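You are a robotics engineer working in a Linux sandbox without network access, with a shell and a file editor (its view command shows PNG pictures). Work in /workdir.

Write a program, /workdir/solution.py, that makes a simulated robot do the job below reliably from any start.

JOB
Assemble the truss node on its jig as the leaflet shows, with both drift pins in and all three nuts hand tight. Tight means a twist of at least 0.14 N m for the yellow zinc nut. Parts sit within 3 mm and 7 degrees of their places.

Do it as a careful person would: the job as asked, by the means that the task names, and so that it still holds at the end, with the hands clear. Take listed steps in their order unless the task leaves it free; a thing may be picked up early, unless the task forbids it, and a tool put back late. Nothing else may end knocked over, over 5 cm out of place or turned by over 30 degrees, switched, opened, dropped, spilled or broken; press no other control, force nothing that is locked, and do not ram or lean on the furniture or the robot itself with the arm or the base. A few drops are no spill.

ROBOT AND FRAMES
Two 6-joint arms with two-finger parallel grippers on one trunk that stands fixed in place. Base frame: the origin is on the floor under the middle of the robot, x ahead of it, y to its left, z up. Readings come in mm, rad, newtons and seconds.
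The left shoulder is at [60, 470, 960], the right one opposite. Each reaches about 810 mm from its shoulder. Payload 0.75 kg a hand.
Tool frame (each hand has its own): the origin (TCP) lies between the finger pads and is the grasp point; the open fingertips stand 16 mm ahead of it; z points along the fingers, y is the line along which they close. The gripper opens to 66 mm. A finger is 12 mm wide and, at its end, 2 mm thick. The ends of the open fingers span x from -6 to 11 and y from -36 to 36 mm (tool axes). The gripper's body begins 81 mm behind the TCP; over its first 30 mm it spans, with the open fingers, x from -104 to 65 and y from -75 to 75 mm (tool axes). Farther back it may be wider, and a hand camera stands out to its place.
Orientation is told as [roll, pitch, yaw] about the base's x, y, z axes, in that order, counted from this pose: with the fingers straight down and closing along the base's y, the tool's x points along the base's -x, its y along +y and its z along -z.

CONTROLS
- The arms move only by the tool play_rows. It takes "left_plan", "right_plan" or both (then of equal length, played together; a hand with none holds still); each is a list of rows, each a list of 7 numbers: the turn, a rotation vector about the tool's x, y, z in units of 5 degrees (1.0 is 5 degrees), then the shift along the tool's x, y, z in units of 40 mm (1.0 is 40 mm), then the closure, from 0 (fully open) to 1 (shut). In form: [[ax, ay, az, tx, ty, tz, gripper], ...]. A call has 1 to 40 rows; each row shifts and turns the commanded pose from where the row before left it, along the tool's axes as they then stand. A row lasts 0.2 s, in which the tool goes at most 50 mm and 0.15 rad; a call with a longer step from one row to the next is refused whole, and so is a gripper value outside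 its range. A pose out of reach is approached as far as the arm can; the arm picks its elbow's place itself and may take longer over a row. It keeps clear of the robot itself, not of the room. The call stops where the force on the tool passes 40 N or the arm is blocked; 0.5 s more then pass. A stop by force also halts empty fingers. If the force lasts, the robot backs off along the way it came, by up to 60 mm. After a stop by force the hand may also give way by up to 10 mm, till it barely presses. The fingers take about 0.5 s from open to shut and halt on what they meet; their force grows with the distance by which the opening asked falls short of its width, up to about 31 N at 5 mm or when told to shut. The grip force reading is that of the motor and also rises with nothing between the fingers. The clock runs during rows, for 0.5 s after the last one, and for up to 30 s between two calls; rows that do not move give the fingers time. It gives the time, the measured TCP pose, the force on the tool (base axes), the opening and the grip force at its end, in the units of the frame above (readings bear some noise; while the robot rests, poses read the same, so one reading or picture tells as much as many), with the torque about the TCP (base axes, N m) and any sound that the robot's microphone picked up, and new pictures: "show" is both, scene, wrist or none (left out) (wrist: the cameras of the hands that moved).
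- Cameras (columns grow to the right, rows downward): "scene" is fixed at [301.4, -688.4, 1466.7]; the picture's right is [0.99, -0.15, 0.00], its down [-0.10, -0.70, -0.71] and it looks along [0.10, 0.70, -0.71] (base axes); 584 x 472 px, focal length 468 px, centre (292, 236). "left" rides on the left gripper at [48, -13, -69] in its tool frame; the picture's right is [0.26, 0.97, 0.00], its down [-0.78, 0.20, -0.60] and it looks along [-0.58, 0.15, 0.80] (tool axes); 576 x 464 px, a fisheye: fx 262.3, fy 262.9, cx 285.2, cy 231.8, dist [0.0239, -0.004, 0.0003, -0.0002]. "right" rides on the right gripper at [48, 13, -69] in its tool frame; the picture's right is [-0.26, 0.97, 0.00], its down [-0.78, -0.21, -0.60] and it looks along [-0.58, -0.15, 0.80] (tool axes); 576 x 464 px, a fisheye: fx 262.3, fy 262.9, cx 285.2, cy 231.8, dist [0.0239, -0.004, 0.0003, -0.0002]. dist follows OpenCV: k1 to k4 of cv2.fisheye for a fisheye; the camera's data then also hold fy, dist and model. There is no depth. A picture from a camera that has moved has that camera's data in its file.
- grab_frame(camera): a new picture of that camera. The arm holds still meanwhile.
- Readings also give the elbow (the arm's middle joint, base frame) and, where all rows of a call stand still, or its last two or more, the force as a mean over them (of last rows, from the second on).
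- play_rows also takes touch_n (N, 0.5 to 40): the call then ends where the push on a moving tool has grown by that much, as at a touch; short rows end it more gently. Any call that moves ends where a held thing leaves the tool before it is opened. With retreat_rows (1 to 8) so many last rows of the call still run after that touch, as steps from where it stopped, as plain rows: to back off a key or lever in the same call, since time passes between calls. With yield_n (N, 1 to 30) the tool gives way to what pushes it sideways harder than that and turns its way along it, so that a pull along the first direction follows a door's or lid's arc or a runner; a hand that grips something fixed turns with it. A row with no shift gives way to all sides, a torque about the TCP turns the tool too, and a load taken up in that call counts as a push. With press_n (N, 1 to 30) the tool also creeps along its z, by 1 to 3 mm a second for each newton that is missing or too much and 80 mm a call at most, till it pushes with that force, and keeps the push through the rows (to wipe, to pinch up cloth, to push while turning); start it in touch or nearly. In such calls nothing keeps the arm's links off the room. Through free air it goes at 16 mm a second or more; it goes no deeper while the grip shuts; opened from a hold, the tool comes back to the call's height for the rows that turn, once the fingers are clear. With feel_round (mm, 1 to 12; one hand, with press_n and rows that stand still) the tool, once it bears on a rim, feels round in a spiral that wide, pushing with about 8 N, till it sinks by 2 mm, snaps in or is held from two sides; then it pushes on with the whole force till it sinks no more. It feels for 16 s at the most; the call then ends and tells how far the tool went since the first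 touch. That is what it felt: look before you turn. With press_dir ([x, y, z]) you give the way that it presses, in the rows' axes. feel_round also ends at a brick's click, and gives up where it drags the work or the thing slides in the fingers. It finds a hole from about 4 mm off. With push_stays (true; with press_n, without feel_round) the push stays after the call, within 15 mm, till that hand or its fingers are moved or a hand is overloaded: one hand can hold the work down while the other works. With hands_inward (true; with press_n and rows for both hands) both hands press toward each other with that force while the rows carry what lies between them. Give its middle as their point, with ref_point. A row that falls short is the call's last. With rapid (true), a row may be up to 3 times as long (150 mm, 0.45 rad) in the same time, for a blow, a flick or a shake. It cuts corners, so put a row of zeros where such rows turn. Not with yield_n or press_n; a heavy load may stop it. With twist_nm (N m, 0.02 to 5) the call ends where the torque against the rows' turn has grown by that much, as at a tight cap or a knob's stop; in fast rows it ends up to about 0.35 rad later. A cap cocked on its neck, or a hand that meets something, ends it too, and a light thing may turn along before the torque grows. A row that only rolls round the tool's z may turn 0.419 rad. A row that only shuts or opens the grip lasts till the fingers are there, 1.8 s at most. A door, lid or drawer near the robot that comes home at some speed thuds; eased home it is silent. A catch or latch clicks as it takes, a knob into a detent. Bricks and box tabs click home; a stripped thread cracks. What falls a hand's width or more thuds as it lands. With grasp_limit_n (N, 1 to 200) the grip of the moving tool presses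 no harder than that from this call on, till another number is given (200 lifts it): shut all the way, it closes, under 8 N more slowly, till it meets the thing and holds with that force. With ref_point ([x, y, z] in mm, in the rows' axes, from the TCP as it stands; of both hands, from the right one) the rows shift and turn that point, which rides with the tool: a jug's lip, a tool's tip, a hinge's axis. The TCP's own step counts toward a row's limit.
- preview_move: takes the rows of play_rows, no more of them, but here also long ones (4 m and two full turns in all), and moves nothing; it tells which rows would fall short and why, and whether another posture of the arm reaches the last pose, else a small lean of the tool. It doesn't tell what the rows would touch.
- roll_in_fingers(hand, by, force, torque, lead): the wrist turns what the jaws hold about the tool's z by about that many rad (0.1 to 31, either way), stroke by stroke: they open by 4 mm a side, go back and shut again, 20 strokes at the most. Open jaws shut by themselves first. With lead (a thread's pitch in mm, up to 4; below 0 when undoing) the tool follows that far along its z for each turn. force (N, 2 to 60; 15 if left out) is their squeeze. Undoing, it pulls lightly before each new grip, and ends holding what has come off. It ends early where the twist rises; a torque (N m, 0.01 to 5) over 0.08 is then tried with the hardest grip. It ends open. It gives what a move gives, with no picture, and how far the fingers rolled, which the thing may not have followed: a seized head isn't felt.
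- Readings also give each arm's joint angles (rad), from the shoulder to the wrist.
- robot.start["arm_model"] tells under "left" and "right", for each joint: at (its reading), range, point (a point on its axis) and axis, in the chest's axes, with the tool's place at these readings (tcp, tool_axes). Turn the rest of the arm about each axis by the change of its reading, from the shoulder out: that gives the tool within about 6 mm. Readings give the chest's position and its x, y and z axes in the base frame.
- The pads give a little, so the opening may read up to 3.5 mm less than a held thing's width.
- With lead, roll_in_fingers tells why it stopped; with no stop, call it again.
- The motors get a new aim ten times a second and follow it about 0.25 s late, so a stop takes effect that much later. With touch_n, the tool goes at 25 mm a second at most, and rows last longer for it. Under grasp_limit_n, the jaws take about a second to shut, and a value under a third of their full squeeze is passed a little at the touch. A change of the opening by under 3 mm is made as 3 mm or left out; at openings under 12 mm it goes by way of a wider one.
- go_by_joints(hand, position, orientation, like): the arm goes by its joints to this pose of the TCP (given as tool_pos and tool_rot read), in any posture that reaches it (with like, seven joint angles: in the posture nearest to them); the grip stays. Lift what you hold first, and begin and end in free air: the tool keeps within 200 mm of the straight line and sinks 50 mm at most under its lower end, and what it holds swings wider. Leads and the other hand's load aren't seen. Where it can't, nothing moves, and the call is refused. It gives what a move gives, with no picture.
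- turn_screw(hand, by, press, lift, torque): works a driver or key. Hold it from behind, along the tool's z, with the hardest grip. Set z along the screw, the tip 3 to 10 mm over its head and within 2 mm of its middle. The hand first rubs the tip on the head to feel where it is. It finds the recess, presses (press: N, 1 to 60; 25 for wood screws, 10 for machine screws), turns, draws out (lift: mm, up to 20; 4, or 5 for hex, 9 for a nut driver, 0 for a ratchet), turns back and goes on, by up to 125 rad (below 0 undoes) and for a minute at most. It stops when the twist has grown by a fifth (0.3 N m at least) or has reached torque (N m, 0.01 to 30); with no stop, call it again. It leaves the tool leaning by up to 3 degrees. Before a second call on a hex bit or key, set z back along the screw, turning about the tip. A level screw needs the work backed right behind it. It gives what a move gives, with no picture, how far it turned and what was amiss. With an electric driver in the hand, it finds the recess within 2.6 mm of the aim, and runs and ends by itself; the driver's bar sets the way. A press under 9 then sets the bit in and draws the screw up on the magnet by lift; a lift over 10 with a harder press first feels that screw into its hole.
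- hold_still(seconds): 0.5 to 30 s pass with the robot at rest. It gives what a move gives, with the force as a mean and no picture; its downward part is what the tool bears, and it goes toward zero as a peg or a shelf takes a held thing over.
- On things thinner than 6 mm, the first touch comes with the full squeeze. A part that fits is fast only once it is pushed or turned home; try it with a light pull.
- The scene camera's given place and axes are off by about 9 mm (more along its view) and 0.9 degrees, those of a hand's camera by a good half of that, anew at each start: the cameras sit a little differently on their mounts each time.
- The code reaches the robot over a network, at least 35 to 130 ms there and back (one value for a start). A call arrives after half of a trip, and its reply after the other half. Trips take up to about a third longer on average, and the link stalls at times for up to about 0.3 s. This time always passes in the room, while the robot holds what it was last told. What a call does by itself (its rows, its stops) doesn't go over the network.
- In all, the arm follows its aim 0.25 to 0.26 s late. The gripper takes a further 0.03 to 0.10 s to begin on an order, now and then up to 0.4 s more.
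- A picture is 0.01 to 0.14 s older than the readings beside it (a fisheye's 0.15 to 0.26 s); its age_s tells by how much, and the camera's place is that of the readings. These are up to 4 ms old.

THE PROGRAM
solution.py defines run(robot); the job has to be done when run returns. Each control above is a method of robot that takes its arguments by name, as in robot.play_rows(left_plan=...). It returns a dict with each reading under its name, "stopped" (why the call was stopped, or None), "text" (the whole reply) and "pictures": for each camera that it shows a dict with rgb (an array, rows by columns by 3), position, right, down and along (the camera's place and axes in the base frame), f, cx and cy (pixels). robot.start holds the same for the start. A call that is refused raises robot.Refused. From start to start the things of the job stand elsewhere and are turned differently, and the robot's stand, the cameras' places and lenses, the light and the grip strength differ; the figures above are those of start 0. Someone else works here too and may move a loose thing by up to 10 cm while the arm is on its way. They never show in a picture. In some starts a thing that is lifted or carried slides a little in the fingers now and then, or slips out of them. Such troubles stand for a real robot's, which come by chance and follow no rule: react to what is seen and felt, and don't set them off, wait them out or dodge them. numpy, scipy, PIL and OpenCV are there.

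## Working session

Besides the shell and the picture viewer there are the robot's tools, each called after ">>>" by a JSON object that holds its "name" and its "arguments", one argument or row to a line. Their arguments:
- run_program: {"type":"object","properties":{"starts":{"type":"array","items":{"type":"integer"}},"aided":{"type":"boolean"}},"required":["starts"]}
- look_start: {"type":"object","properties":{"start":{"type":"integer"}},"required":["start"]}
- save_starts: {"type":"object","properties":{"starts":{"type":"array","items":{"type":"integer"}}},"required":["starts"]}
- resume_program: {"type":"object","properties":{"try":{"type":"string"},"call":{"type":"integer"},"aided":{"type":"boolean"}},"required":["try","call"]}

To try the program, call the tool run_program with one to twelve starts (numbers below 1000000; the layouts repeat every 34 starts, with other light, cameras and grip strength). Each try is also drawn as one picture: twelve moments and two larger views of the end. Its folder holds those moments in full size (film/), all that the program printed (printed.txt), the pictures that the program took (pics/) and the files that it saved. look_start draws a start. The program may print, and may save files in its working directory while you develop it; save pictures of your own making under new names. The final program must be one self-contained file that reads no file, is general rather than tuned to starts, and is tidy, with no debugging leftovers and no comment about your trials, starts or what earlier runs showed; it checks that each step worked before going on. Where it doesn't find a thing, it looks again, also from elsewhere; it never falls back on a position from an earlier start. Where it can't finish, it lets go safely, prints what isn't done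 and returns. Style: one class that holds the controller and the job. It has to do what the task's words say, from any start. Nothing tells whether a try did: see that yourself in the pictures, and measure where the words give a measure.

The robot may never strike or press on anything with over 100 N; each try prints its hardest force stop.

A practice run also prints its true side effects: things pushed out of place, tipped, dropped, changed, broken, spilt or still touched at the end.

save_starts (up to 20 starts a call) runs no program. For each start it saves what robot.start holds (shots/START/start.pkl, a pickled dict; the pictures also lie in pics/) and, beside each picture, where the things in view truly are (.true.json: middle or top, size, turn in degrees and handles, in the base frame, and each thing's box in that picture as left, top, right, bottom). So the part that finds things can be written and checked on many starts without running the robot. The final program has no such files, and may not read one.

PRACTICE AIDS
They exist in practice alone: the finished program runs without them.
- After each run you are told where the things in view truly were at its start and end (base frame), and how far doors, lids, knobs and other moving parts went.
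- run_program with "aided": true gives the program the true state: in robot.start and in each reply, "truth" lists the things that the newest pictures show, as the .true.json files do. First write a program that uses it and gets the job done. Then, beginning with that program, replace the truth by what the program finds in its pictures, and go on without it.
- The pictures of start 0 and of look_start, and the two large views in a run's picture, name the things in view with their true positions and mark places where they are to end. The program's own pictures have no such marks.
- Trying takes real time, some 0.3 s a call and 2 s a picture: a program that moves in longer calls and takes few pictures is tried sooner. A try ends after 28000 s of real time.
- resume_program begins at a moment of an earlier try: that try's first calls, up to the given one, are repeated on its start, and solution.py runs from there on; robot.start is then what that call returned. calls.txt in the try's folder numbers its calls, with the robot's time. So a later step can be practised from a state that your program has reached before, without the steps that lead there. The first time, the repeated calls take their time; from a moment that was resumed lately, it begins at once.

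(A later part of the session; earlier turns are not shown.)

View /workdir/tmp/ends54.png

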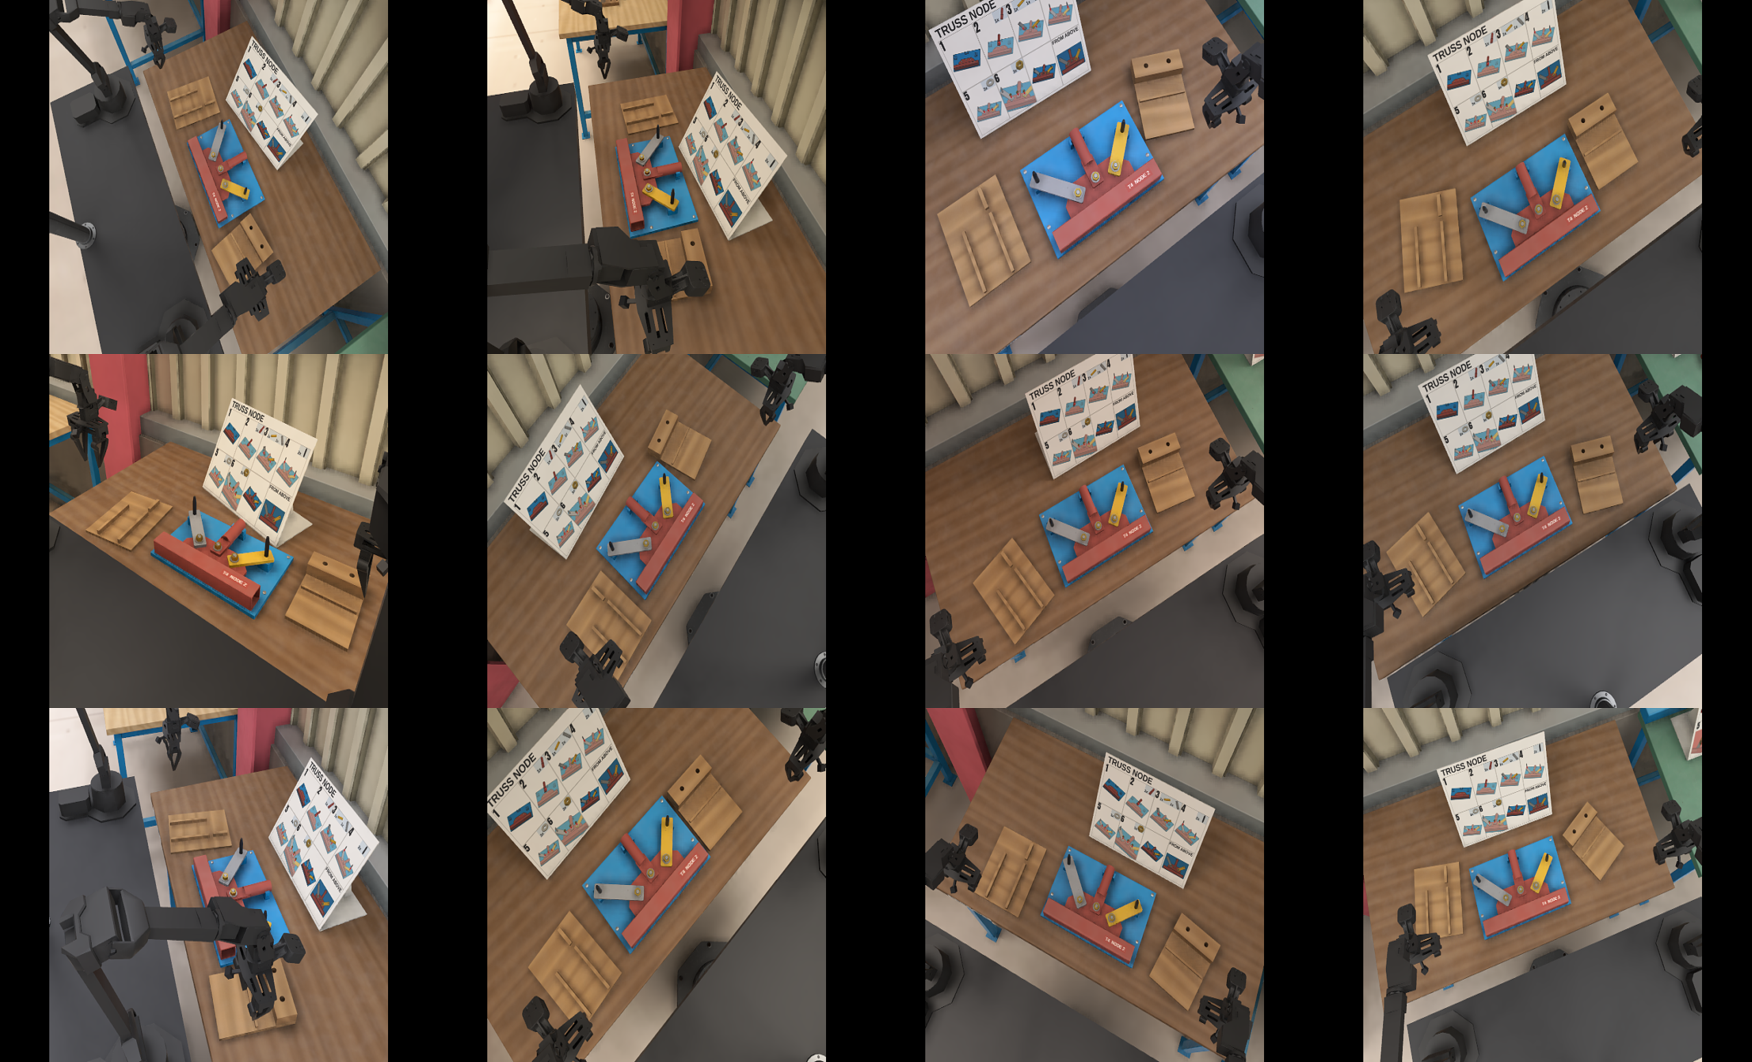

